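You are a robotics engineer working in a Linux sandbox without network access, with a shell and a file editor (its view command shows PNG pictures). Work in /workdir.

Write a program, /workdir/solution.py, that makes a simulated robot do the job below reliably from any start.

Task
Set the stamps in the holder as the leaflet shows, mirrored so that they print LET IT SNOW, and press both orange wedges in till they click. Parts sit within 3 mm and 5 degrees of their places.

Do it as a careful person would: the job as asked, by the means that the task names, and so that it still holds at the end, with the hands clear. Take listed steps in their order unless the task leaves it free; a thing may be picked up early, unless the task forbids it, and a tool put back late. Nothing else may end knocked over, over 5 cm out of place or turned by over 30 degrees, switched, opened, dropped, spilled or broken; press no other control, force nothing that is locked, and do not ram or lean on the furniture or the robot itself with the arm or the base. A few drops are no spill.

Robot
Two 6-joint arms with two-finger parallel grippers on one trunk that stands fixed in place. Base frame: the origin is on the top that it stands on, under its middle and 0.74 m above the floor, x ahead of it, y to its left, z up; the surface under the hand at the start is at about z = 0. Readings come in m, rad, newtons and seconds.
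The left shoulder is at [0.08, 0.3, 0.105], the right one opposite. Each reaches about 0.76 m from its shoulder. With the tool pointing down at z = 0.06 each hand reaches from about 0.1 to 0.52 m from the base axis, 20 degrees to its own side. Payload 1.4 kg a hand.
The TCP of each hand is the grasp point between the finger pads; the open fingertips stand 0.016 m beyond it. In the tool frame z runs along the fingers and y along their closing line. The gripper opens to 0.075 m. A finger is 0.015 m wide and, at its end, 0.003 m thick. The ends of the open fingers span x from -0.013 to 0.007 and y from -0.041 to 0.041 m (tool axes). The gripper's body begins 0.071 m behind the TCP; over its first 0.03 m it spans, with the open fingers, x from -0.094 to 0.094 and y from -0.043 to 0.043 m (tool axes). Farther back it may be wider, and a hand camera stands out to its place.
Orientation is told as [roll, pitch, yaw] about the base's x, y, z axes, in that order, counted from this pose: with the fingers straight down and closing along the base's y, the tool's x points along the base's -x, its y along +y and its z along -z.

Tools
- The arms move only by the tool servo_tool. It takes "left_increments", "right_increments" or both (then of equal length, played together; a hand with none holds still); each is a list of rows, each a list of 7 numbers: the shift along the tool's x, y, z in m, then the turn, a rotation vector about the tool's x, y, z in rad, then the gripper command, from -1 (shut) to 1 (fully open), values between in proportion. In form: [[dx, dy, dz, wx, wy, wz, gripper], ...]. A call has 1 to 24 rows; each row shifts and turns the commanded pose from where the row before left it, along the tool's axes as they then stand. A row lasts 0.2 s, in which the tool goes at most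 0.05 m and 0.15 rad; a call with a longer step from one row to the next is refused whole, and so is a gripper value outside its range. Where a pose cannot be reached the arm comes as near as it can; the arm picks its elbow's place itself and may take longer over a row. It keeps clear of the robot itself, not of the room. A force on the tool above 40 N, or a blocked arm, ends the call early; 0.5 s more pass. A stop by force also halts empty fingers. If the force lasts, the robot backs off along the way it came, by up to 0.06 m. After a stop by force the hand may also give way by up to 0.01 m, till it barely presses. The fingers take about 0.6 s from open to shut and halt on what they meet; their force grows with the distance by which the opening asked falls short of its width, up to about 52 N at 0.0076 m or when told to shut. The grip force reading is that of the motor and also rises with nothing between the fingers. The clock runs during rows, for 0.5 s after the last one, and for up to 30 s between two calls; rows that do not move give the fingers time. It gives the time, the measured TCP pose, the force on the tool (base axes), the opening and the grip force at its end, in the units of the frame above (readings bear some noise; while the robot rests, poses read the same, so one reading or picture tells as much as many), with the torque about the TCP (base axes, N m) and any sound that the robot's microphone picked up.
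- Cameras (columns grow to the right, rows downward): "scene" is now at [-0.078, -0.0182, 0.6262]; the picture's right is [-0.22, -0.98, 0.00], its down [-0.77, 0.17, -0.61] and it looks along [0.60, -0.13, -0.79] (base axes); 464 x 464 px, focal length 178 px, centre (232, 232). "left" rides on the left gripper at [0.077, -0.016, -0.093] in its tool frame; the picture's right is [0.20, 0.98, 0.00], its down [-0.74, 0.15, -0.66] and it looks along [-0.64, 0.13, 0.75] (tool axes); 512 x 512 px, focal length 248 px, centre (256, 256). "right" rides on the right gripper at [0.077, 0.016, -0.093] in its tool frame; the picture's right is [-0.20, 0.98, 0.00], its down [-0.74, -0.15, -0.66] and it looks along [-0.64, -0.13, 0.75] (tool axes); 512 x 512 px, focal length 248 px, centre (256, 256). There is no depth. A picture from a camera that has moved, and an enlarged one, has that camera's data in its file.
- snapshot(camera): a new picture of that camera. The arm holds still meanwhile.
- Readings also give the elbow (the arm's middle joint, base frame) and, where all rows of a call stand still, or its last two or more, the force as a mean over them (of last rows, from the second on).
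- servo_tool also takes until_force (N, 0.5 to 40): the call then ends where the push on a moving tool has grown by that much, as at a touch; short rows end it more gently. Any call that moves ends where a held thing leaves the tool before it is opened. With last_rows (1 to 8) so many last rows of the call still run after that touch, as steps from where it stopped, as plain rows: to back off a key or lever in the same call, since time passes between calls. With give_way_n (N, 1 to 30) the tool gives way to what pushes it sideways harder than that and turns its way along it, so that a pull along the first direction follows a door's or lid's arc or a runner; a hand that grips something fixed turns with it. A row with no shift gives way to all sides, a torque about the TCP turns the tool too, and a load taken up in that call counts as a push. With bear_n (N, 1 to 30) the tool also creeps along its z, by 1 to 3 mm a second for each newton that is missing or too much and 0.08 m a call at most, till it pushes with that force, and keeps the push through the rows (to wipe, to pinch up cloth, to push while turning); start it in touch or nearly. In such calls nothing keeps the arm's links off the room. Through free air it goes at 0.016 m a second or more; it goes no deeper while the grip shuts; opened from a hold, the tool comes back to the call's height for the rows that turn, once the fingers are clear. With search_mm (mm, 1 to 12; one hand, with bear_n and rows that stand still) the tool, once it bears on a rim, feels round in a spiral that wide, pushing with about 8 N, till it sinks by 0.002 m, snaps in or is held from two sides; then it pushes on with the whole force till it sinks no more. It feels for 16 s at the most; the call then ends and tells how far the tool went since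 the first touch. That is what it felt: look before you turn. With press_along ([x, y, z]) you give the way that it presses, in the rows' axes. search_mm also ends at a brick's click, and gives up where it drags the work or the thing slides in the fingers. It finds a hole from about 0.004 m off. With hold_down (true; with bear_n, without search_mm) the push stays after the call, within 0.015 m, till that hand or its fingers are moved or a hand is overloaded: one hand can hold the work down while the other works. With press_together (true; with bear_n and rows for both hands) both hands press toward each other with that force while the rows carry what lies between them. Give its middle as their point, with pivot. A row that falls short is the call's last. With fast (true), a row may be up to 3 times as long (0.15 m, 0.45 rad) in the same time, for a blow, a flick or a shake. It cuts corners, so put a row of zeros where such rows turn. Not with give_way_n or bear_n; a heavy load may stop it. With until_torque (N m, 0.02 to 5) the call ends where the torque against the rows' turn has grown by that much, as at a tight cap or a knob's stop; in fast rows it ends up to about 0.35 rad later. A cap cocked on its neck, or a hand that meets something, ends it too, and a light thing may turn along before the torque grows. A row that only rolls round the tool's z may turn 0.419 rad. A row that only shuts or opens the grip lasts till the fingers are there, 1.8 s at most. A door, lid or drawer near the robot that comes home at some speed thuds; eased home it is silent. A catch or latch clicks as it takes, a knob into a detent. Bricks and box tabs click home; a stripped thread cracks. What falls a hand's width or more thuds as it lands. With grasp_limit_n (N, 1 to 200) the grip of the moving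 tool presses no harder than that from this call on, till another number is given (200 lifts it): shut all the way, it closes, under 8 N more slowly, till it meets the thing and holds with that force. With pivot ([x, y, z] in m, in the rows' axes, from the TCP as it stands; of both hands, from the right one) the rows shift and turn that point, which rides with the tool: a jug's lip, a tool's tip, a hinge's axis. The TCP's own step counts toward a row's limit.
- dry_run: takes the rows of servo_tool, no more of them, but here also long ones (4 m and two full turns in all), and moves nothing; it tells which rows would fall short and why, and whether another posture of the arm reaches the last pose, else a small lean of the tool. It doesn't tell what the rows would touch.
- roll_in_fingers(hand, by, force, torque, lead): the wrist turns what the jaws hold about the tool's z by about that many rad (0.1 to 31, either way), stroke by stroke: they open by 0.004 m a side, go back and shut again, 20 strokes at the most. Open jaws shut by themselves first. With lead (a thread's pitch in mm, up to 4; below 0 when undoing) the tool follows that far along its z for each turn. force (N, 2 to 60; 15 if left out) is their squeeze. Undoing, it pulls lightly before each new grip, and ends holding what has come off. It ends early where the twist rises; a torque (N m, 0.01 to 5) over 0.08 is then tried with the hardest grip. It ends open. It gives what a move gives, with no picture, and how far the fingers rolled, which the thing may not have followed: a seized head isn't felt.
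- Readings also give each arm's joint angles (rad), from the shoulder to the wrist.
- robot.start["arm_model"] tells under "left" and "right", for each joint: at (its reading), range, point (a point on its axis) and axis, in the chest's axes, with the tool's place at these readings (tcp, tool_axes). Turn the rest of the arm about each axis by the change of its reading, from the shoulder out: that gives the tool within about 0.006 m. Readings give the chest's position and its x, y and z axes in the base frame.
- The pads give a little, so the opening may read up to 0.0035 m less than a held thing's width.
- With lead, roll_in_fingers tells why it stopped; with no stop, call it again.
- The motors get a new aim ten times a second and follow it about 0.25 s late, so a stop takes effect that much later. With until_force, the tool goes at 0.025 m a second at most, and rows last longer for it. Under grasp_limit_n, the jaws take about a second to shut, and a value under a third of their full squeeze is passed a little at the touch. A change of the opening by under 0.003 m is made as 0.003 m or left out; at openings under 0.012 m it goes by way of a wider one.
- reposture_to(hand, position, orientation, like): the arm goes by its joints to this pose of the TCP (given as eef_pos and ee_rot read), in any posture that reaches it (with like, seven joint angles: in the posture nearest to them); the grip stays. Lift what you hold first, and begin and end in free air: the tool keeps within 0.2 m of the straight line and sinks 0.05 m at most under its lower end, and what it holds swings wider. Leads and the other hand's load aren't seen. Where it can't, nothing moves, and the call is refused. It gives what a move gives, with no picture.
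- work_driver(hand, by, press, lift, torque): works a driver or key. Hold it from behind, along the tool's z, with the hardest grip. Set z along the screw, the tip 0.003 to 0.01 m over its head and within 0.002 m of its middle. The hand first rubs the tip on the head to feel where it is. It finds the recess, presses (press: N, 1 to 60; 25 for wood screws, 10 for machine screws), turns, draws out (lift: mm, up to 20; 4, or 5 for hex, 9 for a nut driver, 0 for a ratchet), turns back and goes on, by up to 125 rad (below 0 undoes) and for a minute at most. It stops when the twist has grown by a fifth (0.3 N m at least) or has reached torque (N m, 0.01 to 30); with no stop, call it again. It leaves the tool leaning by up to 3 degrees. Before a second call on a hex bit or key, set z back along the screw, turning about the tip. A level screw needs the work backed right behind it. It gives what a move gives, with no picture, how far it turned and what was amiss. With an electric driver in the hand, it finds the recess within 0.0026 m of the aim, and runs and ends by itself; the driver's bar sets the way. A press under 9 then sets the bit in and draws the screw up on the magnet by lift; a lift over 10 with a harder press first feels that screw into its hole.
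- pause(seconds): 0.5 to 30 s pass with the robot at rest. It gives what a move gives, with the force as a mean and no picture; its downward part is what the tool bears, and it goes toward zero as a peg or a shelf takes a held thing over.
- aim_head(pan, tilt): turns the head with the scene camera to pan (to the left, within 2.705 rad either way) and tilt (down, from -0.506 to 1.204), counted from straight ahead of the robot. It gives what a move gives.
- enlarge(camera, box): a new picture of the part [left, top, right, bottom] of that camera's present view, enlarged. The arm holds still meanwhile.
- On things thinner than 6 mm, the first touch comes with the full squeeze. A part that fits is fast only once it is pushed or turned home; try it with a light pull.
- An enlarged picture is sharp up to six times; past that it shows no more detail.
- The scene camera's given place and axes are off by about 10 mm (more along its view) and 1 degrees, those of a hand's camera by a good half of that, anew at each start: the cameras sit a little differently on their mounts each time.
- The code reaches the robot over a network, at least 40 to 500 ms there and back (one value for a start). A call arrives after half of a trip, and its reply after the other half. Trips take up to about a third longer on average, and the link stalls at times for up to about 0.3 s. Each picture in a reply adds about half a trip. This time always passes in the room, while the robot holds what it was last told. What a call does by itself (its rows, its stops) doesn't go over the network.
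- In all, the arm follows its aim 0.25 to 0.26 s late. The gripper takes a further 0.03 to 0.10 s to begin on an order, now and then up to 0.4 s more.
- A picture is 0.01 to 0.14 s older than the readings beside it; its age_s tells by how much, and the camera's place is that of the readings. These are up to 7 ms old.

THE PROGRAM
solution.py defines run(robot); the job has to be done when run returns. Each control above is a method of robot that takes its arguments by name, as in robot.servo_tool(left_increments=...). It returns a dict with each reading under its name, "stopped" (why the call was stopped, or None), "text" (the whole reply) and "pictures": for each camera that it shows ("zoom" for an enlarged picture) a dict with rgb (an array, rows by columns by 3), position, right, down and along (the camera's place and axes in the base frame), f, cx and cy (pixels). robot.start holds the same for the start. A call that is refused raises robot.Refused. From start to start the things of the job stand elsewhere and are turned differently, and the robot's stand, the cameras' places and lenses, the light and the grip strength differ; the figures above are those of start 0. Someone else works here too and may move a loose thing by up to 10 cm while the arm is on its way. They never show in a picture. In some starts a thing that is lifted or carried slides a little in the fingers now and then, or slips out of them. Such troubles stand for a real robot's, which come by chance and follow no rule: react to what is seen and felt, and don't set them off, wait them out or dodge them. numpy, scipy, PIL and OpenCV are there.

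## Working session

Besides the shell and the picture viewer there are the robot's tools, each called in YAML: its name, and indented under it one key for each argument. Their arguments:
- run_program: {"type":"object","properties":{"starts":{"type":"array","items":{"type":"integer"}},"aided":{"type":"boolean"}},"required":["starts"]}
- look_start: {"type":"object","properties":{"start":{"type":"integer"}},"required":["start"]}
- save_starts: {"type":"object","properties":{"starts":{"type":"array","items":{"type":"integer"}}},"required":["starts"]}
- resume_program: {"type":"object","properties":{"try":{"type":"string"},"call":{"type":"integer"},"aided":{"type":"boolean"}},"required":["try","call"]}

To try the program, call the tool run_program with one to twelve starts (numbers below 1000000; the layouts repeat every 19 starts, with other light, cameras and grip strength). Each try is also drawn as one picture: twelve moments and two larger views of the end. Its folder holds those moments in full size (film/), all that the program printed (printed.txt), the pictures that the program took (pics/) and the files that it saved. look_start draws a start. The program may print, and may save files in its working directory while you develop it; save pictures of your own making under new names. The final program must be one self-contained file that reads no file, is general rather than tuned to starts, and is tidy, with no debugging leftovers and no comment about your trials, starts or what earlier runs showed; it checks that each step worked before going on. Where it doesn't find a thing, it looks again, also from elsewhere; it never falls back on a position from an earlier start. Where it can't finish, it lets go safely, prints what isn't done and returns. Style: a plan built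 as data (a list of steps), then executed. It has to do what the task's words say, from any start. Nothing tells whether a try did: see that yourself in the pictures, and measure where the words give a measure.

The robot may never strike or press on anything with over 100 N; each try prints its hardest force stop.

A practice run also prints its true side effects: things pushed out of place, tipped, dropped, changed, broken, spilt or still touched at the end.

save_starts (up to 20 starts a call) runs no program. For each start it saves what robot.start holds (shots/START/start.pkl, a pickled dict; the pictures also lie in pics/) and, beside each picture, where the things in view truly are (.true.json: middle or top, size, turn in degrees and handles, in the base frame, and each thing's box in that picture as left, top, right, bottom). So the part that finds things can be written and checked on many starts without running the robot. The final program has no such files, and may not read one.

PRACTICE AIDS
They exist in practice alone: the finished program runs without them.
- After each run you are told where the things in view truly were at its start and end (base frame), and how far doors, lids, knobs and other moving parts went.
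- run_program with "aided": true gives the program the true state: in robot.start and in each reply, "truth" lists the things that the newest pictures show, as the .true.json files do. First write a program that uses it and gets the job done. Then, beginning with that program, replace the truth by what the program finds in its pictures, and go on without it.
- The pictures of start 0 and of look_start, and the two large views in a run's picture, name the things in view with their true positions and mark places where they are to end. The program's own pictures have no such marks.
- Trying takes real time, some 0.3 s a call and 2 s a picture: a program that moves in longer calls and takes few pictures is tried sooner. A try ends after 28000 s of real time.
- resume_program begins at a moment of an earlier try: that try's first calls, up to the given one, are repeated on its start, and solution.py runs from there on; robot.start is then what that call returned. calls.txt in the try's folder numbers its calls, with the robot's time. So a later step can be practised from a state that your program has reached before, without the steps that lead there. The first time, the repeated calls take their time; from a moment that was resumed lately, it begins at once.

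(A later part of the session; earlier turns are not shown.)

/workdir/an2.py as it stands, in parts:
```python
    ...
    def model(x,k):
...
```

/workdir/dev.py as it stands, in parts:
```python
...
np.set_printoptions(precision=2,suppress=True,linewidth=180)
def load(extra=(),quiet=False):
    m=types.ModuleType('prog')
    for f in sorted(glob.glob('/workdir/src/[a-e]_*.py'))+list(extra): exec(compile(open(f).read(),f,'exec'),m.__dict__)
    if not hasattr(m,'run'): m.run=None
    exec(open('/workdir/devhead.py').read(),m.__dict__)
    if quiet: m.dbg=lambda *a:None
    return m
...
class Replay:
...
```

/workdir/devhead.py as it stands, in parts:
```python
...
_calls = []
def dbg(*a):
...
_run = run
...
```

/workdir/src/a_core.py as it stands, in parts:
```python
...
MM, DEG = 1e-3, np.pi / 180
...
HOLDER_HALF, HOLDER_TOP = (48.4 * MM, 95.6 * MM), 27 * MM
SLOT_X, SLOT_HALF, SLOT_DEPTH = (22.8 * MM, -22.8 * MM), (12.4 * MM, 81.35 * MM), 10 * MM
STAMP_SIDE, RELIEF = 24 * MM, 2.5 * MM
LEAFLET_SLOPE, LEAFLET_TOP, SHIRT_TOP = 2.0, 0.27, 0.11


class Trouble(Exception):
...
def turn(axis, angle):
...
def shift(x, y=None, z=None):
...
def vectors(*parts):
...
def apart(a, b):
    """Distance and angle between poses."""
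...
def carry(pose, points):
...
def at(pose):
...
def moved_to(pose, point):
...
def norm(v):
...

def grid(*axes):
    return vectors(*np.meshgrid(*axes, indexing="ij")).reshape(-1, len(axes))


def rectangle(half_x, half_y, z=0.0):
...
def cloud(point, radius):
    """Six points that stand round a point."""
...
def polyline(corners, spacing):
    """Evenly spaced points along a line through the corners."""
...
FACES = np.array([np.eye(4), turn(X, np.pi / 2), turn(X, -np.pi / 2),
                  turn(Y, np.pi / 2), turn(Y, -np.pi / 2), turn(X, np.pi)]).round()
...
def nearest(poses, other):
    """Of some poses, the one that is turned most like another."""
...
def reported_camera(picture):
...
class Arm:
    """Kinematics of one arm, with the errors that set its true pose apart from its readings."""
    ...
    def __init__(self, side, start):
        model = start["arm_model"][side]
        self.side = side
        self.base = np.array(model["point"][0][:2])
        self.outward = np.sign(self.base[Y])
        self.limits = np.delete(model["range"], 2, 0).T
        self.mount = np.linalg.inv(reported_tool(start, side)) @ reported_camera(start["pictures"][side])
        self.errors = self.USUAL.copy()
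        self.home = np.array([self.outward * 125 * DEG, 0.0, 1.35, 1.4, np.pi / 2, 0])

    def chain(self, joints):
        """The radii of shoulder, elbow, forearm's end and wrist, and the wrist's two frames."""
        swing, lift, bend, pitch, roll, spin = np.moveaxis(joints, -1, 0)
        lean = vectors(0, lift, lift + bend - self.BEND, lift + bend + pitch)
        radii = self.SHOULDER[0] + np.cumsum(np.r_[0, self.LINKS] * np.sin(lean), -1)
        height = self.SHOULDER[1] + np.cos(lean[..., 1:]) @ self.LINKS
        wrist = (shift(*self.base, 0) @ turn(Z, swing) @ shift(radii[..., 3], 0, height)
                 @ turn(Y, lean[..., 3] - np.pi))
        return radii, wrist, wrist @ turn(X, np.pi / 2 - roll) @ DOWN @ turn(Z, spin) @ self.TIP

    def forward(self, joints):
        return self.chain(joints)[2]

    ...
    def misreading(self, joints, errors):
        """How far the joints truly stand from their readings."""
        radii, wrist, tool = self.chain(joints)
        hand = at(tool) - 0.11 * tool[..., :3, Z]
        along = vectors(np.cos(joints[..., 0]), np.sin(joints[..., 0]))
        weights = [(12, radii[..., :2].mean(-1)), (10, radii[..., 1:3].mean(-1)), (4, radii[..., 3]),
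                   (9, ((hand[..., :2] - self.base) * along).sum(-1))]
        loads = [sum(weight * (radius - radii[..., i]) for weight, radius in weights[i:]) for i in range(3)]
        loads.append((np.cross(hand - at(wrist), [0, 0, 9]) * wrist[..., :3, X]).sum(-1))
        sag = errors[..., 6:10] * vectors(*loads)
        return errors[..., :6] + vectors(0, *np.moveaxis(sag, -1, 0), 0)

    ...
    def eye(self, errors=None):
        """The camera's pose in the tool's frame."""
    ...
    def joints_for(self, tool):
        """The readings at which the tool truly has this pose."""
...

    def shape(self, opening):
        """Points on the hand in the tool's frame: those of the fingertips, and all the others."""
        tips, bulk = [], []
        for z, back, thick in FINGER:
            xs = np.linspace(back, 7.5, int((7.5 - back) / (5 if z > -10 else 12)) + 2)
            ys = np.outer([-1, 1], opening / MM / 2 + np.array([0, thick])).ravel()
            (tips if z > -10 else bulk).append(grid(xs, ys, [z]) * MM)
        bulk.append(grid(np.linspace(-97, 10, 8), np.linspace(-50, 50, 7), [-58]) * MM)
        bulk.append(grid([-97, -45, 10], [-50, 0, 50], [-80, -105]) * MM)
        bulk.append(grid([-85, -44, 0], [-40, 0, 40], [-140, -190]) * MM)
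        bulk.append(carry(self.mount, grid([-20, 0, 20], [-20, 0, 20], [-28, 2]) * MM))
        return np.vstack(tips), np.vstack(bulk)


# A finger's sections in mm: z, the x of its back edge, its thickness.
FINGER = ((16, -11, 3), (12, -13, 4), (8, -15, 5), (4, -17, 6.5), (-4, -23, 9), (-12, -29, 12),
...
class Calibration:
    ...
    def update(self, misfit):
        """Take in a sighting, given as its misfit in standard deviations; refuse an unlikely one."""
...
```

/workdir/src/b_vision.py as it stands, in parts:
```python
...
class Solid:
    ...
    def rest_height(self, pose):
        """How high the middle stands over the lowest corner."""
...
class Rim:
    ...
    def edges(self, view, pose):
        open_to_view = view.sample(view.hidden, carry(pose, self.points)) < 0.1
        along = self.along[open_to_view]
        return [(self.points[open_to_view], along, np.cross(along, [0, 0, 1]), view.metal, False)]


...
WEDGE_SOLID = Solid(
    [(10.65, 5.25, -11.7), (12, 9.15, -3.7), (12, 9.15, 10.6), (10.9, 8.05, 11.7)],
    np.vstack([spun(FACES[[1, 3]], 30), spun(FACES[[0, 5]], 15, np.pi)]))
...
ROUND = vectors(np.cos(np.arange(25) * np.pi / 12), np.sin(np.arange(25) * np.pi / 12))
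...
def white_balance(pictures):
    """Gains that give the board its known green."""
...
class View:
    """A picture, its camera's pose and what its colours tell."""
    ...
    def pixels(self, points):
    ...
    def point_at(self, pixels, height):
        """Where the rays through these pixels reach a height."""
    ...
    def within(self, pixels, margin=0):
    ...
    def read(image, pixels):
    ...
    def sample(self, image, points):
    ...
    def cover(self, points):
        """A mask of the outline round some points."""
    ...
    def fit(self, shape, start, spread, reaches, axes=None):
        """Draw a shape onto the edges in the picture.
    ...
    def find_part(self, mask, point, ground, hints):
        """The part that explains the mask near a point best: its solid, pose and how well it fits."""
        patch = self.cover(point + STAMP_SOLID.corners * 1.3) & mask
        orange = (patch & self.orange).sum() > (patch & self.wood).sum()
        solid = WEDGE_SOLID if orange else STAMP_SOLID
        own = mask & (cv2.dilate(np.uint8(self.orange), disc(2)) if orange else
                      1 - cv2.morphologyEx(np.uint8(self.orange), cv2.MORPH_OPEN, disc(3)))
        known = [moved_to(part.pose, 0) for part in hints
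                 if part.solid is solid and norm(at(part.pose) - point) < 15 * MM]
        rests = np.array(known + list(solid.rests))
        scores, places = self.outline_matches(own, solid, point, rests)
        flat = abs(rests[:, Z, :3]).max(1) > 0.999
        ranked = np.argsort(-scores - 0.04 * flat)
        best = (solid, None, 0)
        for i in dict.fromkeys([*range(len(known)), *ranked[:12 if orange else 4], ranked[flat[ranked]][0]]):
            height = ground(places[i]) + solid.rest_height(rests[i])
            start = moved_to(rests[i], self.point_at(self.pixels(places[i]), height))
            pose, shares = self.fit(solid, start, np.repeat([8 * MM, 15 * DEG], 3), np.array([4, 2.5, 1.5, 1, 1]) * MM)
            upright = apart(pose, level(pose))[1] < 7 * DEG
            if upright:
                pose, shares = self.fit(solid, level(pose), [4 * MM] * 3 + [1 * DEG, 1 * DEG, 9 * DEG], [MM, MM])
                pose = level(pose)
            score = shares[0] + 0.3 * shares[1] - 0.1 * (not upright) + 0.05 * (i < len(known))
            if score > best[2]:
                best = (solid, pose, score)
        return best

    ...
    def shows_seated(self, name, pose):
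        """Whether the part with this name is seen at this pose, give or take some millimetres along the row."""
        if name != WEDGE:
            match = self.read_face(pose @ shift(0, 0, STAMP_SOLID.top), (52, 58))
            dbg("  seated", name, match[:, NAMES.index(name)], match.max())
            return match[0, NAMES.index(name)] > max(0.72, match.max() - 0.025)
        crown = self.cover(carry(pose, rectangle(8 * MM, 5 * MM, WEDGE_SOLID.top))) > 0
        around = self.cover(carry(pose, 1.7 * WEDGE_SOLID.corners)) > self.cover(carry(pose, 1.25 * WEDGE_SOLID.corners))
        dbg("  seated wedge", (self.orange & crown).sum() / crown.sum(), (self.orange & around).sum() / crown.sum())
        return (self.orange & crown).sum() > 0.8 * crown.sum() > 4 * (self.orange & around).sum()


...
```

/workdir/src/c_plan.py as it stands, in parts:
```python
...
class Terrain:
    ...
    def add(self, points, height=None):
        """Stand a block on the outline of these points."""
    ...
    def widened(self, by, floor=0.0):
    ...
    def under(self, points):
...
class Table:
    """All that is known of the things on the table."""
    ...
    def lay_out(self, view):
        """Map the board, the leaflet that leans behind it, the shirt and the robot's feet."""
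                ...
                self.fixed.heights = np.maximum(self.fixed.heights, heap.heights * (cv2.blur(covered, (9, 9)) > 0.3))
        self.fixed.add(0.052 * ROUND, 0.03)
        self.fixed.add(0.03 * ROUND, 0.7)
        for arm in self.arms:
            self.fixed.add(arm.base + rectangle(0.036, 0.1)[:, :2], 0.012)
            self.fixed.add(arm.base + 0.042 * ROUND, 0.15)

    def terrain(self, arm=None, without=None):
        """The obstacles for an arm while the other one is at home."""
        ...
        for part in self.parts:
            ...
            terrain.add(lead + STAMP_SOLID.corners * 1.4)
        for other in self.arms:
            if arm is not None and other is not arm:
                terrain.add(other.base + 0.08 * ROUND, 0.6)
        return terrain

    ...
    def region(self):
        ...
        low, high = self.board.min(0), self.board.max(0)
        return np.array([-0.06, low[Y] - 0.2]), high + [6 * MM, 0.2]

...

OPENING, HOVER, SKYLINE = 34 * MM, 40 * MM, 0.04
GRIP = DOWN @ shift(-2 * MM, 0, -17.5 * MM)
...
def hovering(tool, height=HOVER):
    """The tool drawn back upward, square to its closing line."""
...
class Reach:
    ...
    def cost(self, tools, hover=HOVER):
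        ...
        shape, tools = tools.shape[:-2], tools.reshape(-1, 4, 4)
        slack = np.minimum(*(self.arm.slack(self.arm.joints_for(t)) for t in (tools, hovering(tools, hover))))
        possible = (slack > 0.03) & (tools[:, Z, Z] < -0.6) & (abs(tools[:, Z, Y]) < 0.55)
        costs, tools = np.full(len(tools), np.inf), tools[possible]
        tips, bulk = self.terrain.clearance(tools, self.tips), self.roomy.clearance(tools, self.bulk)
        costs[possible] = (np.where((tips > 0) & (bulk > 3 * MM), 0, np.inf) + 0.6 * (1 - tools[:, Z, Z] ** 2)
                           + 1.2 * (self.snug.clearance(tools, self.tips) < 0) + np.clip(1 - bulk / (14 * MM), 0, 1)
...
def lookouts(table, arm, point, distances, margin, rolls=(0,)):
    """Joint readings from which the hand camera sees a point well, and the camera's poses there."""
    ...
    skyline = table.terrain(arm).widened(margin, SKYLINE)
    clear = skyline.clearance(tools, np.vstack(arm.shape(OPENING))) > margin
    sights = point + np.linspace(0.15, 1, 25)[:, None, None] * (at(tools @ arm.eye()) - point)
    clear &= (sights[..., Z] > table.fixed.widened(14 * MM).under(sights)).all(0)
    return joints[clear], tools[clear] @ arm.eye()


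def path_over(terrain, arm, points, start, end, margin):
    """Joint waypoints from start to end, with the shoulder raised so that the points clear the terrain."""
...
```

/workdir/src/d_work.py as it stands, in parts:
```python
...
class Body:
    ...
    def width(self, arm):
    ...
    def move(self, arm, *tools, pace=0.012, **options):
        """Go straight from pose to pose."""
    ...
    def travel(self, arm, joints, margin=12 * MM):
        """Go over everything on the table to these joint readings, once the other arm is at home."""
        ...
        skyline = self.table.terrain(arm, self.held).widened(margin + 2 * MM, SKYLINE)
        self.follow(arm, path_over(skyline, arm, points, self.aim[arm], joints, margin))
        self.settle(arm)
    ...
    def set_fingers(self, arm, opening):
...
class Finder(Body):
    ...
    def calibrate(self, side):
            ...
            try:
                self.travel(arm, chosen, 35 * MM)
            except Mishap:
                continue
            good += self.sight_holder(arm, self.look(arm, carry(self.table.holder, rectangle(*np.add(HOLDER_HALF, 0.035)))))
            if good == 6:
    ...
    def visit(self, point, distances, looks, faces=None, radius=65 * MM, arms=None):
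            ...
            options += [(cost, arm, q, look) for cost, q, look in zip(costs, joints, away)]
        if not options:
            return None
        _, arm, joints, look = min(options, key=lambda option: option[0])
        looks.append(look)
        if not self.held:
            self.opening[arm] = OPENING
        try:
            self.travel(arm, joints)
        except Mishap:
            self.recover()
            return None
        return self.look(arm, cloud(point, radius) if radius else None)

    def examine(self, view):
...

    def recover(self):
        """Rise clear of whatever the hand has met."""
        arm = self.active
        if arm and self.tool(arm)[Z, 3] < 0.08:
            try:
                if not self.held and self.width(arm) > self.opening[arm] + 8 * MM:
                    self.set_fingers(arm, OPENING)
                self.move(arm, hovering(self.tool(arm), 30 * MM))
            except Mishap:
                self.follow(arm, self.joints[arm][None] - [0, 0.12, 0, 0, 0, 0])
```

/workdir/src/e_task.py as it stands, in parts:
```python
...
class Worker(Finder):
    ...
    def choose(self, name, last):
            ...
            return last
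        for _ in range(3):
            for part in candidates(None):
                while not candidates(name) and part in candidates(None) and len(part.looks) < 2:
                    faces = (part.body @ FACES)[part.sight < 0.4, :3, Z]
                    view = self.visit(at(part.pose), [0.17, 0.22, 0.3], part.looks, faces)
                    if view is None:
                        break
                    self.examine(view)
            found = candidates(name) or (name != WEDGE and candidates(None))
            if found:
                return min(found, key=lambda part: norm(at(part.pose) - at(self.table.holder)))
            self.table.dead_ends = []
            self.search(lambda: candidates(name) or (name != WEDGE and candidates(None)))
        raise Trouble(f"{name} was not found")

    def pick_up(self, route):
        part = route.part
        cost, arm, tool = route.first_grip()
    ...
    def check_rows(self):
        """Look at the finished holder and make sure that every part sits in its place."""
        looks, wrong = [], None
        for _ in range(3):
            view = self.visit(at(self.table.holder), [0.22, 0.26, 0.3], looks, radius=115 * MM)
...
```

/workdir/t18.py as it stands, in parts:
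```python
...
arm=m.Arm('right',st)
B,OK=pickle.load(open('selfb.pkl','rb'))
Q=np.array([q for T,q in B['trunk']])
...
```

```bash
cd /workdir; cp -r src src_019; python3 - <<'EOF'
import re
def sub(f,a,b):
    s=open(f).read(); assert s.count(a)==1,(f,a,s.count(a)); open(f,'w').write(s.replace(a,b))
A='src/a_core.py';B='src/b_vision.py';C='src/c_plan.py';D='src/d_work.py';E='src/e_task.py'
sub(A,'''LEAFLET_SLOPE, LEAFLET_TOP, SHIRT_TOP = 2.0, 0.27, 0.11
''','''LEAFLET_SLOPE, LEAFLET_TOP, SHIRT_TOP = 2.0, 0.27, 0.11
MAST = np.array([[0, 0, 0], [-0.16, 0, 0.6]])
''')
sub(A,'''def grid(*axes):''','''def gap(points, a, b):
    """The least distance from some points to the line between a and b."""
    way, points = (b - a)[..., None, :], points - a[..., None, :]
    share = np.clip((points * way).sum(-1) / (way * way).sum(-1), 0, 1)
    return norm(points - share[..., None] * way).min(-1)


def grid(*axes):''')
sub(A,'''        self.limits = np.delete(model["range"], 2, 0).T
''','''        self.limits = np.sort(np.delete(model["range"], 2, 0).T * [-self.outward, 1, 1, 1, 1, 1], 0)
''')
sub(A,'''        self.home = np.array([self.outward * 125 * DEG, 0.0, 1.35, 1.4, np.pi / 2, 0])
''','''        self.ready, self.home = (np.array([swing * DEG, 0, 1.35, 1.4, np.pi / 2, 0]) for swing in (0, 125 * self.outward))
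        self.hull = self.shape(OPENING)[1][::3]
''')
sub(A,'''        """The radii of shoulder, elbow, forearm's end and wrist, and the wrist's two frames."""''',
'''        """The radii and heights of shoulder, elbow, forearm's end and wrist, and the wrist's and tool's poses."""''')
sub(A,'''        height = self.SHOULDER[1] + np.cos(lean[..., 1:]) @ self.LINKS
        wrist = (shift(*self.base, 0) @ turn(Z, swing) @ shift(radii[..., 3], 0, height)
                 @ turn(Y, lean[..., 3] - np.pi))
        return radii, wrist, wrist @''','''        heights = self.SHOULDER[1] + np.cumsum(np.r_[0, self.LINKS] * np.cos(lean), -1)
        wrist = (shift(*self.base, 0) @ turn(Z, swing) @ shift(radii[..., 3], 0, heights[..., 3])
                 @ turn(Y, lean[..., 3] - np.pi))
        return radii, heights, wrist, wrist @''')
sub(A,"return self.chain(joints)[2]","return self.chain(joints)[3]")
sub(A,"        radii, wrist, tool = self.chain(joints)\n","        radii, _, wrist, tool = self.chain(joints)\n")
sub(A,'''    def shape(self, opening):''','''    def room(self, joints):
        """How far the hand keeps from the arm's own foot and upper arm, and hand and forearm from the head's mast."""
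        radii, heights, _, tool = self.chain(joints)
        links = carry(shift(*self.base, 0) @ turn(Z, joints[..., 0]), vectors(radii, 0, heights))
        shoulder, elbow, forearm_end, _ = np.moveaxis(links, -2, 0)
        forearm, hand = np.linspace(elbow, forearm_end, 8, axis=-2), carry(tool, self.hull)
        foot = vectors(*self.base, [0, self.SHOULDER[1]])
        return np.minimum.reduce([gap(hand, *foot) - 58 * MM, gap(hand, shoulder, elbow) - 46 * MM,
                                  gap(hand, *MAST) - 42 * MM, gap(forearm, *MAST) - 70 * MM])

    def shape(self, opening):''')
sub(A,'''# A finger's sections''','''OPENING = 34 * MM
# A finger's sections''')
sub(C,"OPENING, HOVER, SKYLINE = 34 * MM, 40 * MM, 0.04","HOVER, SKYLINE = 40 * MM, 40 * MM")
sub(C,'''        self.fixed.add(0.052 * ROUND, 0.03)
        self.fixed.add(0.03 * ROUND, 0.7)
        for arm in self.arms:
            self.fixed.add(arm.base + rectangle(0.036, 0.1)[:, :2], 0.012)
            self.fixed.add(arm.base + 0.042 * ROUND, 0.15)
''','''        self.fixed.add(0.05 * ROUND, 0.06)
        for arm in self.arms:
            self.fixed.add(arm.base + rectangle(0.036, 0.1)[:, :2], 0.012)
''')
sub(C,"return np.array([-0.06, low[Y] - 0.2])","return np.array([-0.01, low[Y] - 0.2])")
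sub(C,'''        slack = np.minimum(*(self.arm.slack(self.arm.joints_for(t)) for t in (tools, hovering(tools, hover))))
        possible = (slack > 0.03) & (tools[:, Z, Z] < -0.6) & (abs(tools[:, Z, Y]) < 0.55)
        costs, tools = np.full(len(tools), np.inf), tools[possible]
        tips, bulk = self.terrain.clearance(tools, self.tips), self.roomy.clearance(tools, self.bulk)
''','''        joints = self.arm.joints_for(np.array([tools, hovering(tools, hover)]))
        slack = self.arm.slack(joints).min(0)
        possible = (slack > 0.03) & (tools[:, Z, Z] < -0.6) & (abs(tools[:, Z, Y]) < 0.55)
        costs, tools = np.full(len(tools), np.inf), tools[possible]
        tips = self.terrain.clearance(tools, self.tips)
        bulk = np.minimum(self.roomy.clearance(tools, self.bulk), self.arm.room(joints[:, possible]).min(0))
''')
sub(C,'''    clear = skyline.clearance(tools, np.vstack(arm.shape(OPENING))) > margin
    sights = point + np.linspace(0.15, 1, 25)[:, None, None] * (at(tools @ arm.eye()) - point)
    clear &= (sights[..., Z] > table.fixed.widened(14 * MM).under(sights)).all(0)
''','''    clear = (skyline.clearance(tools, np.vstack(arm.shape(OPENING))) > margin) & (arm.room(joints) > 20 * MM)
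    screens = table.fixed.widened(14 * MM)
    for post in [np.zeros(2)] + [each.base for each in table.arms]:
        screens.add(post + 0.055 * ROUND, 0.15)
    sights = point + np.linspace(0.15, 1, 25)[:, None, None] * (at(tools @ arm.eye()) - point)
    clear &= (sights[..., Z] > screens.under(sights)).all(0)
''')
s=open(C).read();i=s.index('def path_over')
open(C,'w').write(s[:i]+'''def path_over(terrain, arm, points, corners, margin):
    """Joint waypoints through the corners, with the arm raised so that the points clear the terrain."""
    line = polyline(corners, 0.08)
    high = line.copy()
    high[:, 1], high[:, 2] = np.maximum(line[:, 1] - 0.9, -0.9), np.minimum(line[:, 2], 1.9)
    raised = np.linspace(line, high, 30, axis=1)
    clearance = terrain.clearance(arm.tool(raised), points)
    need = (clearance >= np.minimum(margin, clearance.max(1, keepdims=True))).argmax(1)
    need = np.maximum.reduce([need, np.r_[need[1:], 0], np.r_[0, need[:-1]]])
    need = np.minimum(np.maximum.accumulate(need), np.maximum.accumulate(need[::-1])[::-1])
    return np.vstack([raised[np.arange(len(line)), need], line[-1]])


def find_path(terrain, arm, points, start, end, margin):
    """The direct path if it keeps off the robot itself, else the detour that does so best."""
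    wanted = np.minimum(arm.room(np.array([start, end])).min() - 2 * MM, 12 * MM)
    best = (-np.inf, None)
    for via in ((start + end) / 2, np.r_[start[0], end[1:]], np.r_[end[0], start[1:]], arm.ready,
                np.r_[0, end[1:]], np.r_[0, start[1:]]):
        path = path_over(terrain, arm, points, [start, via, end], margin)
        best = max(best, (arm.room(path).min(), path), key=lambda option: option[0])
        if best[0] > wanted:
            break
    return best[1]


''')
sub(D,"path_over(skyline, arm, points, self.aim[arm], joints, margin)","find_path(skyline, arm, points, self.aim[arm], joints, margin)")
s=open(D).read();i=s.index('    def recover')
open(D,'w').write(s[:i]+'''    def recover(self):
        """Rise clear of whatever the hand has met and take up an easy posture."""
        arm = self.active
        if arm is None:
            return
        with contextlib.suppress(Mishap):
            if not self.held and self.width(arm) > self.opening[arm] + 8 * MM:
                self.set_fingers(arm, OPENING)
            if self.tool(arm)[Z, 3] < 0.08:
                self.move(arm, hovering(self.tool(arm), 30 * MM))
        with contextlib.suppress(Mishap):
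            self.travel(arm, arm.ready)


''')
sub(D,'''        if not options:
            return None
        _, arm, joints, look = min(options, key=lambda option: option[0])
        looks.append(look)
        if not self.held:
            self.opening[arm] = OPENING
        try:
            self.travel(arm, joints)
        except Mishap:
            self.recover()
            return None
        return self.look(arm, cloud(point, radius) if radius else None)
''','''        for _ in range(3):
            if not options:
                break
            _, arm, joints, look = min(options, key=lambda option: option[0])
            if not self.held:
                self.opening[arm] = OPENING
            try:
                self.travel(arm, joints)
            except Mishap as mishap:
                dbg("MISHAP", mishap)
                self.recover()
                options = [option for option in options if option[1] is not arm or norm(option[2] - joints) > 0.6]
                continue
            looks.append(look)
            return self.look(arm, cloud(point, radius) if radius else None)
        return None
''')
sub(D,'''                self.travel(arm, chosen, 35 * MM)
            except Mishap:
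                continue''','''                self.travel(arm, chosen, 35 * MM)
            except Mishap:
                self.recover()
                continue''')
# vision
sub(B,'''        open_to_view = view.sample(view.hidden, carry(pose, self.points)) < 0.1
''','''        points = carry(pose, self.points)
        open_to_view = (view.sample(view.hidden, points) < 0.1) & view.within(view.pixels(points), 4)
''')
sub(B,'''        around = self.cover(carry(pose, 1.7 * WEDGE_SOLID.corners)) > self.cover(carry(pose, 1.25 * WEDGE_SOLID.corners))
''','''        around = self.cover(carry(pose, 1.7 * WEDGE_SOLID.corners)) > 0
        for across in (-np.ptp(SLOT_X), 0, np.ptp(SLOT_X)):
            around &= self.cover(carry(pose @ shift(across, 0, 0), 1.25 * WEDGE_SOLID.corners)) == 0
''')
EOF
grep -n "def find_part" -A32 src/b_vision.py | head -5; cat t1.py; cat t2.py
```

```text
297:    def find_part(self, mask, point, ground, hints):
298-        """The part that explains the mask near a point best: its solid, pose and how well it fits."""
299-        patch = self.cover(point + STAMP_SOLID.corners * 1.3) & mask
300-        orange = (patch & self.orange).sum() > (patch & self.wood).sum()
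301-        solid = WEDGE_SOLID if orange else STAMP_SOLID
from dev import *
import time,json
m=load();globals().update({k:v for k,v in m.__dict__.items() if k[0]!='_'})
st=pickle.load(open('shots/0/start.pkl','rb'))
for side in('left','right'):
    a=Arm(side,st);q=np.delete(st[side+'_joint angles'],2);T=reported_tool(st,side)
    print(step_between(a.forward(q),T)*1e3,(a.inverse(T)-q)*1e3,at(a.mount)*1e3,a.misreading(q,a.errors)/DEG, step_between(a.tool(a.joints_for(T)),T)*1e3, at(a.forward(a.home)))
ims=[];m.dbg=lambda *a:None
things=json.load(open('shots/0/pics/000_scene.true.json'))['things']
for run in('004_start0','006_start0'):
    L=pickle.load(open(f'runs/{run}/log.pkl','rb'))
    z=[r['pictures']['zoom'] for nm,k,r in L if nm=='enlarge']
    for p in (z[:7] if run[2]=='4' else z[:17]):
        g=white_balance([p]);t=time.time();v=View(p,reported_camera(p),g)
        b=v.blobs(v.parts)
        if not len(b): continue
        b=b[np.argmin(norm(v.pixels(b)-256))]
        s,pose,sc=v.find_part(v.parts,b,lambda p:.008,[])
        P=Part(s,pose);P.saw(v,pose)
        th=min(things,key=lambda t:norm(np.array(t['centre'])-at(pose)))
        srt=np.sort(P.match.ravel())[::-1]
        print(P.name,'%.2f'%sc,at(pose)*1e3,'tilt %.0f'%(np.arccos(P.pose[2,2])/DEG),'yaw %.0f'%(np.arctan2(P.pose[1,0],P.pose[0,0])/DEG-90),th['name'],th['yaw'],srt[:5],'%.2fs'%(time.time()-t))
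        im=p['rgb'].copy();draw(m,v,im,s,P.pose);ims.append(im)
sheet(ims,6,'pics/a.png',250)
from dev import *
import time,json
m=load();globals().update({k:v for k,v in m.__dict__.items() if k[0]!='_'})
m.dbg=lambda *a:None
def truth(s):
    th={}
    for f in glob.glob(f'shots/{s}/pics/*.true.json'):
        for t in json.load(open(f))['things']: th[(t['name'],tuple(t['centre']))]=t
    return list(th.values())
rng=np.random.default_rng(int(sys.argv[2]) if len(sys.argv)>2 else 0)
ims=[]
for s in eval(sys.argv[1]):
    st=pickle.load(open(f'shots/{s}/start.pkl','rb'));arms=[Arm(h,st) for h in('right','left')]
    p=st['pictures']['scene'];v=View(p,reported_camera(p),white_balance([p]));tb=Table(arms)
    H=v.find_holder();th=truth(s)
    hy=[t for t in th if 'shirt' in t['name']][0]['centre']
    tb.holder=shift(hy[0]+.022,hy[1]-.499,HOLDER_TOP)
    print(s,'holder',None if H is None else step_between(tb.holder,H)*1e3)
    tb.lay_out(v)
    c=at(tb.holder)[:2]+[.04,0];found=tb.board.copy()
    for t in th:
        if 'size' in t and max(t['size'])<.03:
            w='wedge' in t['name'];R=turn(Z,(t['yaw']+90)*DEG)
            if t['tilt']==90: R=R@FACES[1 if w else rng.integers(1,5)]
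            elif t['tilt']: R=turn(Y,-t['tilt']*DEG)@R
            P=Part(WEDGE_SOLID if w else STAMP_SOLID,shift(np.array(t['centre'])-[0,0,.001*(t['tilt']<90)])@R)
            P.name=WEDGE if w else '*' if 'snow' in t['name'] else t['name'][7].upper();tb.parts.append(P)
    ims.append(cv2.cvtColor(np.uint8(np.clip(tb.terrain().heights[560:160:-1,900:100:-1],0,.15)**.5*650),cv2.COLOR_GRAY2RGB)[::2,::2])
    out=[];t0=time.time()
    for r,row in enumerate(ROWS):
        for i,name in enumerate([*row,WEDGE]):
            c=[P for P in tb.loose() if P.name==name]
            if not c: out.append(name+'?');continue
            P=min(c,key=lambda P:norm(at(P.pose)-at(tb.holder)))
            seat=shift(SLOT_X[r],-SLOT_HALF[1]+.012+.024*i-(.003 if i==6 else 0),-SLOT_DEPTH+.012);txt=name[0]+':'
            for k in range(6):
                R=Route(tb,P,seat);cost,arm,tool=R.first_grip()
                if not np.isfinite(cost): txt+='FAIL%s'%at(P.pose).round(3);break
                g=np.linalg.inv(P.pose)@tool;tl=lambda T:round(np.arcsin(T[Z,X])/DEG)
                txt+='%s%+d'%(arm.side[0],tl(tool)) if tl(tool) else arm.side[0]
                if k==0:c0=cost
                goal=R.goal(arm,g)
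                if goal is not None: txt+='>%s(%.1f)'%(tl(goal@g) or '',c0);break
                _,spot,ap=R.stopover(arm,g);pose=level(ap@np.linalg.inv(g));P.put(moved_to(pose,spot+[0,0,P.solid.rest_height(pose)]));txt+='>%s,'%(tl(ap) or '')
            P.put(tb.holder@seat);P.seat=seat;out.append(txt)
    print('   ',*out,'%.0fs'%(time.time()-t0),flush=True)
sheet(ims,4,'pics/a.png')
```

```bash
cd /workdir; python3 - <<'EOF'
def sub(f,a,b):
    s=open(f).read(); assert s.count(a)==1,(f,a,s.count(a)); open(f,'w').write(s.replace(a,b))
B='src/b_vision.py'
sub(B,'''        best = (solid, None, 0)
        for i in dict.fromkeys([*range(len(known)), *ranked[:12 if orange else 4], ranked[flat[ranked]][0]]):
            height = ground(places[i]) + solid.rest_height(rests[i])
            start = moved_to(rests[i], self.point_at(self.pixels(places[i]), height))
            pose, shares = self.fit(solid, start, np.repeat([8 * MM, 15 * DEG], 3), np.array([4, 2.5, 1.5, 1, 1]) * MM)
''','''        best_flat = ranked[flat[ranked]][0]
        trials = [(i, rests[i], 15 * DEG)
                  for i in dict.fromkeys([*range(len(known)), *ranked[:12 if orange else 4], best_flat])]
        trials += [(best_flat, rests[best_flat] @ face, 1 * DEG) for face in (FACES[:1] if orange else FACES)]
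        best = (solid, None, 0)
        for i, rest, lean in trials:
            height = ground(places[i]) + solid.rest_height(rest)
            start = moved_to(rest, self.point_at(self.pixels(places[i]), height))
            pose, shares = self.fit(solid, start, [8 * MM] * 3 + [lean, lean, 15 * DEG],
                                    np.array([4, 2.5, 1.5, 1, 1]) * MM)
''')
sub('dev.py',"def load(extra=(),quiet=False):","def load(extra=(),quiet=False,src='src'):")
sub('dev.py',"'/workdir/src/[a-e]_*.py'","f'/workdir/{src}/[a-e]_*.py'")
EOF
cat > t19.py <<'EOF'
# replay with the source a run was made with; compare its find_part with the present one
from dev import *
old=load(quiet=True,src=sys.argv[1]);new=load(quiet=True)
fp=old.View.find_part
for run in sys.argv[2:]:
    old._calls.clear();S=[]
    def find_part(v,mask,point,ground,hints):
        r=fp(v,mask,point,ground,hints)
        w=new.View.__new__(new.View);w.__dict__.update(v.__dict__)
        hs=[types.SimpleNamespace(solid=new.WEDGE_SOLID if h.solid is old.WEDGE_SOLID else new.STAMP_SOLID,pose=h.pose) for h in hints]
        q=w.find_part(mask,point,ground,hs)
        S.append((r[2],q[2]))
        if r[1] is not None and q[1] is not None:
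            d=old.apart(r[1],old.nearest(q[1]@old.CUBE_TURNS,r[1]))
            if max(r[2],q[2])>.65 and (d[0]>.0015 or d[1]>.03 or min(r[2],q[2])<.9): print(run,len(old._calls),'%.2f %.2f'%(r[2],q[2]),'%.1fmm %.0fdeg'%(d[0]*1e3,np.degrees(d[1])),old.at(r[1])*1e3,old.at(q[1])*1e3,r[1][2,:3],q[1][2,:3])
        return r
    old.View.find_part=find_part
    try: old._run(Replay(run,old))
    except End as e: print(e)
    print(run,len(S),np.mean(S,0))
EOF
(timeout 550 python3 t19.py src_019 019_start100 019_start101 019_start102 019_start105 > o19.txt 2>&1 &) ; timeout 560 python3 t2.py "range(0,19)" | grep -v holder; cat o19.txt
```

```text
    L:l>,r>(1.2) E? T:r-20>-20(0.5) *:r+15>15(0.9) I:r>(0.0) T:r>,r>(1.2) w:r+5>5,r-45>35,r>(3.3) *:r-15>-15(0.3) S:r>(0.0) N:r>(0.0) O:r>(0.0) W:r>(0.4) *:r-10>-10(0.1) w:r-45>35,r>(2.3) 29s
    L:r>(0.0) E? T:r-15>-15(0.3) *:r+15>15(0.3) I:r>,r+35>-50,r>(3.3) T:r>(0.0) w:l-45>35,r>(2.3) *:r>(0.0) S:r-10>-10(0.1) N:r>(0.0) O:r>(0.0) W:r-10>-10(0.1) *:r-10>-10(0.1) w:r-40>40,r>(3.0) 23s
    L:l>,r>(1.2) E:r+15>15(0.3) T:r>(0.0) *:r>(0.0) I:r>(0.0) T:r-10>-10(0.2) w:r-45>35,r>(2.4) *:r-45>40,r>(2.1) S:l>,r>(1.2) N:r>(0.0) O:r-5>-5(0.0) W:r>(0.0) *? w:r-30>-30,r-45>35,r>(4.0) 27s
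    L:r-10>-10(0.1) E:r>,r>(1.1) T:r+10>10,r>(1.2) *:r>(0.0) I:r>(0.0) T:r>(0.0) w:r+30>-50,r>(3.2) *:r-10>-10(0.1) S:l-25>-25(0.9) N:r>(0.0) O:r>(0.0) W:r+5>5(0.1) *:l>,r>(1.1) w:r-40>40,r>(2.6) 32s
    L:r>(0.0) E:r-25>-25(0.8) T:r-10>-10(0.1) *:r>(0.0) I:r+5>5(0.1) T:r-15>-15(0.3) w:r+35>-45,r>(2.5) *:r>(0.0) S:l>,l+40>-45,r>(4.0) N:r-10>-10(0.2) O:l-40>40,r>(2.4) W:r>(0.0) *:r-15>-15(0.3) w:r>,l-45>35,r>(3.2) 34s
    L:r-5>-5(0.0) E? T:r-10>-10,r>(1.1) *:r>(0.0) I:r>(0.0) T:r>(0.0) w:r>,r+35>-45,r>(3.4) *:r-5>-5(0.0) S:l>,r>(1.2) N:r>(0.0) O:r-15>-15(0.3) W:r>,r>(1.1) *:r+5>5(0.1) w:r>,r+35>-45,r>(3.3) 30s
    L:r-25>-25(0.8) E:r>(0.0) T:r-25>-25(0.8) *:r>(0.0) I:r+20>20(0.9) T:r-5>-5(0.0) w:r>,r+35>-45,r>(3.2) *:r>,r+35>-50,r>(3.1) S:r>(0.0) N:r-5>-5(0.0) O:r>(0.0) W:r>(0.0) *:r>(0.0) w:r>,r-45>35,r>(3.2) 37s
    L:r+5>5(0.0) E:r>(0.0) T:r>(0.0) *:r>(0.0) I:r+10>10,r+40>-45,r>(3.3) T:r>,r>(1.2) w:r>,l-45>35,r>(3.2) *:r>(0.0) S:r+5>5(0.1) N:r>(0.0) O:r>(0.0) W:r>(0.0) *:r>(0.0) w:r>,r-45>35,r>(3.3) 35s
    L:r>(0.0) E:r+5>5(0.0) T:r>(0.0) *:r>(0.0) I:r>(0.0) T:r>(0.0) w:r>,l-45>35,r>(3.3) *:r>(0.0) S:l-25>-25(1.1) N:r>(0.0) O:r>(0.0) W:r>(0.0) *:r>(0.0) w:r>,l-45>35,r>(3.4) 29s
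    L:l>,r>(1.2) E:r>,r>(1.1) T:r-5>-5,r>(1.1) *:r>(0.0) I:r>(0.0) T:r>(0.0) w:r-10>-10,l-45>35,r>(3.3) *:r+10>10(0.4) S:l>,r>(1.2) N:r>(0.0) O:r>(0.0) W:r>,r>(1.1) *? w:r>,l-45>35,r>(3.4) 33s
    L:l-25>-25(0.8) E:r>(0.1) T:l>,r+5>5(1.2) *:r>(0.0) I:r-7>5(0.1) T:r>(0.0) w:l+5>5,l+35>-45,r>(3.3) *:l-25>-25(0.9) S:l>,r>(1.2) N:r>(0.0) O:r>(0.0) W:r>,r>(1.1) *:l-25>-25(0.8) w:r>,r-45>35,r>(3.3) 33s
    L:l-25>-25(0.8) E:l-14>10,r>(1.1) T:l-20>-20,r>(1.3) *:l-25>-25(0.8) I:r-5>-5(0.0) T:r>,r-5>-5(1.2) w:l>,l-45>35,r-10>-10(3.5) *:l>,r>(1.2) S:l>,r>(1.2) N:r>(0.0) O:r>(0.0) W:r-15>-15(0.3) *:r+40>35,r-5>-5(3.0) w:l-20>-20,l+35>-45,r-5>-5(3.5) 47s
    L:l>,r>(1.2) E:r+15>15(0.3) T:r>,r>(1.1) *:r>(0.0) I? T:r>,r>(1.2) w:r-45>35,r>(2.4) *:r>(0.0) S:l>,r>(1.2) N:r>(0.0) O:r-40>40,r>(2.4) W:r>(0.0) *:r-15>-15(0.3) w:r-40>40,r>(3.0) 32s
    L:r>(0.0) E:r>(0.0) T:r+5>5,r>(1.1) *:r>(0.0) I:r+15>15(0.5) T:r>(0.0) w:r>,r-45>35,r>(3.3) *:r>(0.0) S:r-10>-10(0.3) N? O:r>(0.0) W:r>,r>(1.1) *:r+13>(0.1) w:r-5>-5,l-45>35,r>(3.3) 33s
    L:r+5>5(0.0) E? T:r-5>-5(0.0) *:r>(0.0) I? T:r>(0.0) w:r>,r+35>-45,r>(3.2) *:r+10>10(0.7) S:r-15>-15(0.3) N:r>(0.0) O:r>(0.0) W:r>(0.0) *:r-5>-5(0.0) w:r>,l-45>35,r>(3.2) 28s
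    L:r-5>-5(0.0) E:FAIL[ 0.12 -0.25  0.01] T:l-25>-25(0.8) *:r+5>5(0.0) I:r>(0.0) T:r>(0.0) w:r-15>-15,r+35>-45,r>(3.5) *:r-5>-5(0.0) S:l>,r>(1.2) N:r>(0.0) O:r>(0.0) W:r>,r>(1.1) *:r>(0.0) w:r-25>-25,l-45>35,r>(3.6) 28s
    L:l>,r>(1.2) E:r+15>15(0.3) T:r-25>-25(0.9) *:r+3>15(0.3) I? T:r>(0.0) w:r-25>-25,r+35>-45,r>(3.7) *:r-5>-5(0.0) S:l>,r>(1.2) N:r>(0.0) O:r>(0.0) W:r>,r>(1.1) *:r-45>40,r>(2.1) w:r-45>35,r>(2.4) 30s
019_start100 45 0.89 1.07 0.3mm 0deg [ 267.53 -495.85   15.17] [ 267.52 -496.     14.96] [ 0. -0.  1.] [ 1. -0. -0.]
019_start100 93 0.85 1.19 3.0mm 1deg [ 269.47 -497.82   11.73] [ 266.74 -497.56   13.05] [ 0. -0.  1.] [1. 0. 0.]
019_start100 93 0.96 0.97 0.5mm 2deg [ 384.66 -454.44   19.78] [ 385.05 -454.73   19.68] [-0. -0.  1.] [-1. -0. -0.]
019_start100 95 0.82 0.88 0.9mm 1deg [ 265.64 -496.84   12.72] [ 266.04 -496.33   13.31] [ 0. -1. -0.] [-0. -1. -0.]
019_start100 207 0.71 0.71 0.0mm 0deg [ 336.63 -443.56   21.32] [ 336.63 -443.56   21.32] [-0.  0.  1.] [-0.  0.  1.]
019_start100 235 0.74 0.82 19.9mm 3deg [432.44 122.64  18.69] [433.32 103.31  23.23] [0. 0. 1.] [ 0.  0. -1.]
Stopped: not seen in place: wedge. Not done: check both rows; withdraw the hands
019_start100 50 [0.99 1.  ]
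019_start101 42 0.64 0.65 0.7mm 0deg [ 331.63 -626.53   26.79] [ 331.82 -626.1    27.34] [-0.  0.  1.] [-0.  0.  1.]
019_start101 50 0.71 0.71 0.0mm 0deg [ 199.99 -430.08   24.54] [ 199.99 -430.08   24.54] [-0.  0.  1.] [-0.  0.  1.]
019_start101 72 0.73 0.73 0.0mm 0deg [ 354.81 -580.37   24.48] [ 354.81 -580.37   24.48] [-0.  0.  1.] [-0.  0.  1.]
019_start101 80 0.64 1.13 2.5mm 7deg [ 134.42 -503.1    16.38] [ 135.39 -501.78   18.31] [0.12 0.   0.99] [ 1.  0. -0.]
019_start101 80 0.80 0.80 0.0mm 0deg [  56.35 -500.73   17.25] [  56.35 -500.73   17.25] [-0.  0.  1.] [-0.  0.  1.]
019_start101 82 0.57 0.87 1.3mm 10deg [ 135.34 -502.04   17.97] [ 135.01 -502.6    16.85] [0.13 0.08 0.99] [ 1.  0. -0.]
019_start101 82 0.89 0.89 0.0mm 0deg [ 200.27 -431.91   24.38] [ 200.27 -431.91   24.38] [-0. -0.  1.] [-0. -0.  1.]
019_start101 84 0.93 1.08 1.6mm 1deg [ 134.96 -501.9    16.46] [ 134.34 -502.22   17.93] [-0.  0.  1.] [1. 0. 0.]
Done: both rows are set and both wedges have clicked.
019_start101 56 [0.94 0.97]
019_start102 49 0.75 1.06 1.9mm 11deg [ 160.83 -424.48   16.53] [ 160.87 -425.28   14.76] [-0.02  0.18  0.98] [ 1. -0.  0.]
019_start102 68 0.61 0.67 8.5mm 0deg [255.75  11.07  21.3 ] [249.68  11.47  27.27] [ 0. -0.  1.] [ 0.  0. -1.]
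Stopped: L could not be set. Not done: set L in row 1; set E in row 1; set T in row 1; set * in row 1; set I in row 1; set T in row 1; set wedge in row 1; press the wedge of row 1 home; set * in row 2; set S in row 2; set N in row 2; set O in row 2; set W in row 2; set * in row 2; set wedge in row 2; press the wedge of row 2 home; check both rows; withdraw the hands
019_start102 20 [0.98 1.  ]
019_start105 50 0.69 0.69 0.0mm 0deg [ 319.75 -317.     24.25] [ 319.75 -317.     24.25] [0. 0. 1.] [0. 0. 1.]
019_start105 56 0.72 0.72 0.0mm 0deg [ 164.83 -216.97   17.07] [ 164.83 -216.97   17.07] [-0.  0.  1.] [-0.  0.  1.]
019_start105 73 0.72 0.72 0.0mm 0deg [427.12 188.37  20.17] [427.12 188.37  20.17] [-0. -0.  1.] [-0. -0.  1.]
Done: both rows are set and both wedges have clicked.
019_start105 50 [1.05 1.05]
```

```bash
cd /workdir; pgrep -af "t19|t2.py"; grep -n "def room" -A11 src/a_core.py; grep -n "terrain(" src/*.py; grep -n "best_flat" src/b_vision.py; grep -n "def find_path" src/c_plan.py
```

```text
245:    def room(self, joints):
246-        """How far the hand keeps from the arm's own foot and upper arm, and hand and forearm from the head's mast."""
247-        radii, heights, _, tool = self.chain(joints)
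248-        links = carry(shift(*self.base, 0) @ turn(Z, joints[..., 0]), vectors(radii, 0, heights))
249-        shoulder, elbow, forearm_end, _ = np.moveaxis(links, -2, 0)
250-        forearm, hand = np.linspace(elbow, forearm_end, 8, axis=-2), carry(tool, self.hull)
251-        foot = vectors(*self.base, [0, self.SHOULDER[1]])
252-        return np.minimum.reduce([gap(hand, *foot) - 58 * MM, gap(hand, shoulder, elbow) - 46 * MM,
253-                                  gap(hand, *MAST) - 42 * MM, gap(forearm, *MAST) - 70 * MM])
254-
255-    def shape(self, opening):
256-        """Points on the hand in the tool's frame: those of the fingertips, and all the others."""
src/c_plan.py:70:    def terrain(self, arm=None, without=None):
src/c_plan.py:100:        terrain = self.terrain(without=part).widened(34 * MM)
src/c_plan.py:143:        self.terrain = table.terrain(arm, without)
src/c_plan.py:245:    skyline = table.terrain(arm).widened(margin, SKYLINE)
src/d_work.py:110:        skyline = self.table.terrain(arm, self.held).widened(margin + 2 * MM, SKYLINE)
310:        best_flat = ranked[flat[ranked]][0]
312:                  for i in dict.fromkeys([*range(len(known)), *ranked[:12 if orange else 4], best_flat])]
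313:        trials += [(best_flat, rests[best_flat] @ face, 1 * DEG) for face in (FACES[:1] if orange else FACES)]
268:def find_path(terrain, arm, points, start, end, margin):
```

```bash
cd /workdir; python3 - <<'EOF'
def sub(f,a,b):
    s=open(f).read(); assert s.count(a)==1,(f,a,s.count(a)); open(f,'w').write(s.replace(a,b))
A='src/a_core.py';B='src/b_vision.py';C='src/c_plan.py';D='src/d_work.py';E='src/e_task.py'
sub(A,'''        """How far the hand keeps from the arm's own foot and upper arm, and hand and forearm from the head's mast."""''',
'''        """How far the arm keeps from itself, from the head's mast and from the other arm at home."""''')
sub(A,'''        foot = vectors(*self.base, [0, self.SHOULDER[1]])
        return np.minimum.reduce([gap(hand, *foot) - 58 * MM, gap(hand, shoulder, elbow) - 46 * MM,
                                  gap(hand, *MAST) - 42 * MM, gap(forearm, *MAST) - 70 * MM])
''','''        foot, other = vectors(*self.base, [0, self.SHOULDER[1]]), vectors(*self.base * [1, -1], [0, 0.4])
        return np.minimum.reduce([gap(hand, *foot) - 58 * MM, gap(hand, shoulder, elbow) - 46 * MM,
                                  gap(hand, *other) - 58 * MM, gap(hand, *MAST) - 42 * MM,
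                                  gap(forearm, *MAST) - 70 * MM])
''')
sub(C,'''    def terrain(self, arm=None, without=None):
        """The obstacles for an arm while the other one is at home."""''','''    def terrain(self, without=None):
        """All that stands on the table, but for one part."""''')
sub(C,'''        for other in self.arms:
            if arm is not None and other is not arm:
                terrain.add(other.base + 0.08 * ROUND, 0.6)
''','')
sub(C,"self.terrain(without=part)","self.terrain(part)")
sub(C,"table.terrain(arm, without)","table.terrain(without)")
sub(C,"table.terrain(arm).widened","table.terrain().widened")
sub(D,"self.table.terrain(arm, self.held)","self.table.terrain(self.held)")
sub(E,'''        looks, wrong = [], None
        for _ in range(3):''','''        looks, wrong = [], None
        for _ in range(4):''')
EOF
cat > t20.py <<'EOF'
# how the room model meets the probed limits, and how random paths fare
from dev import *
import time
m=load(quiet=True);globals().update({k:v for k,v in m.__dict__.items() if k[0]!='_'})
st=pickle.load(open('shots/0/start.pkl','rb'));arms=[Arm(h,st) for h in('right','left')]
B,OK=pickle.load(open('selfb.pkl','rb'))
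for k in B: print(k,np.percentile(arms[0].room(np.array([q for T,q in B[k]]))*1e3,[0,5,25,50,75,95,100]))
p=st['pictures']['scene'];v=View(p,reported_camera(p),white_balance([p]));tb=Table(arms);tb.holder=shift(.305,-.12,HOLDER_TOP);tb.lay_out(v)
rng=np.random.default_rng(0)
for arm in arms:
    Q=[arm.home,arm.ready]
    for _ in range(60):
        j,_=lookouts(tb,arm,np.r_[rng.uniform(0,.5),rng.uniform(-.6,.3),.02],[.17,.22,.3],.018)
        if len(j): Q.append(j[rng.integers(len(j))])
    sky=tb.terrain().widened(.014,SKYLINE);pts=np.vstack(arm.shape(OPENING));R=[];t=time.time()
    for _ in range(200):
        i,j=rng.choice(len(Q),2,replace=False);P=find_path(sky,arm,pts,Q[i],Q[j],.012)
        R.append([arm.room(P).min()*1e3,sky.clearance(arm.tool(P),pts).min()*1e3,arm.slack(P).min(),np.abs(np.diff(P,axis=0)).max(1).sum()/abs(Q[i]-Q[j]).max()])
    print(arm.side,len(Q),(time.time()-t)/200);print(np.percentile(R,[0,1,5,50,95,100],axis=0).T)
EOF
python3 t20.py & python3 t2.py "[11,15,17,18,8]" | grep -v holder; wait
```

```text
base [-12.72  -7.86  -4.82  -2.12   2.72   7.53  16.66]
trunk [-37.01 -22.31 -15.57  -8.91   0.54  12.66  29.84]
right 61 0.0147782301902771
[[ 12.58  15.71  21.3   54.26 178.25 220.02]
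 [ 12.91  13.07  16.95  25.82  79.47 102.51]
 [  0.08   0.08   0.1    0.25   0.72   0.86]
 [  1.     1.     1.     1.     1.     1.91]]
left 51 0.015139662027359009
[[ 14.93  19.44  20.28  62.56 140.42 191.69]
 [  9.79  13.75  19.94  27.69  79.87 104.59]
 [  0.08   0.08   0.09   0.14   0.52   0.64]
 [  1.     1.     1.     1.     1.06   3.2 ]]
    L:l-25>-25(0.8) E:l-14>10,r>(1.1) T:l-20>-20,r>(1.3) *:l-25>-25(0.8) I:r-5>-5(0.0) T:r>,r-5>-5(1.2) w:l>,l-45>35,r-10>-10(3.5) *:l>,r>(1.2) S:l>,r>(1.2) N:r>(0.0) O:r>(0.0) W:r-15>-15(0.3) *:r+40>35,r-5>-5(3.0) w:l-20>-20,l+35>-45,r-5>-5(3.5) 36s
    L:r-5>-5(0.0) E:FAIL[ 0.12 -0.25  0.01] T:l-25>-25(0.8) *:r+5>5(0.0) I:r>(0.0) T:r>(0.0) w:r-15>-15,r+35>-45,r>(3.5) *:r-5>-5(0.0) S:l>,r>(1.2) N:r>(0.0) O:r>(0.0) W:r>,r>(1.1) *:r>(0.0) w:r-25>-25,l-45>35,r>(3.6) 25s
    L:l>,r>(1.2) E:r>(0.0) T:r-10>-10(0.1) *:r>,r>(1.1) I? T:r>,r>(1.2) w:r>,l-45>35,r>(3.4) *:r+5>5(0.1) S:l-25>-25(0.9) N:r>(0.0) O:r>(0.0) W:r-10>-10(0.1) *:l-45>40,r>(2.1) w:l-45>35,r>(2.4) 27s
    L:r-10>-10(0.1) E:r>(0.0) T:l>,r+5>5(1.1) *:r>(0.0) I:r+5>5,r>(1.2) T:r>,r>(1.2) w:r-45>35,r>(2.4) *:r-15>-15(0.3) S:l-25>-25(0.9) N:r>(0.0) O:l-25>-25(0.9) W:r>(0.0) *:l-45>40,r>(2.3) w:r>,r-45>35,r>(3.3) 29s
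    L:r>(0.0) E:r+5>5(0.0) T:r>(0.0) *:r>(0.0) I:r>(0.0) T:r>(0.0) w:r>,l-45>35,r>(3.3) *:r>(0.0) S:l-25>-25(1.1) N:r>(0.0) O:r>(0.0) W:r>(0.0) *:r>(0.0) w:r>,l-45>35,r>(3.4) 26s
```

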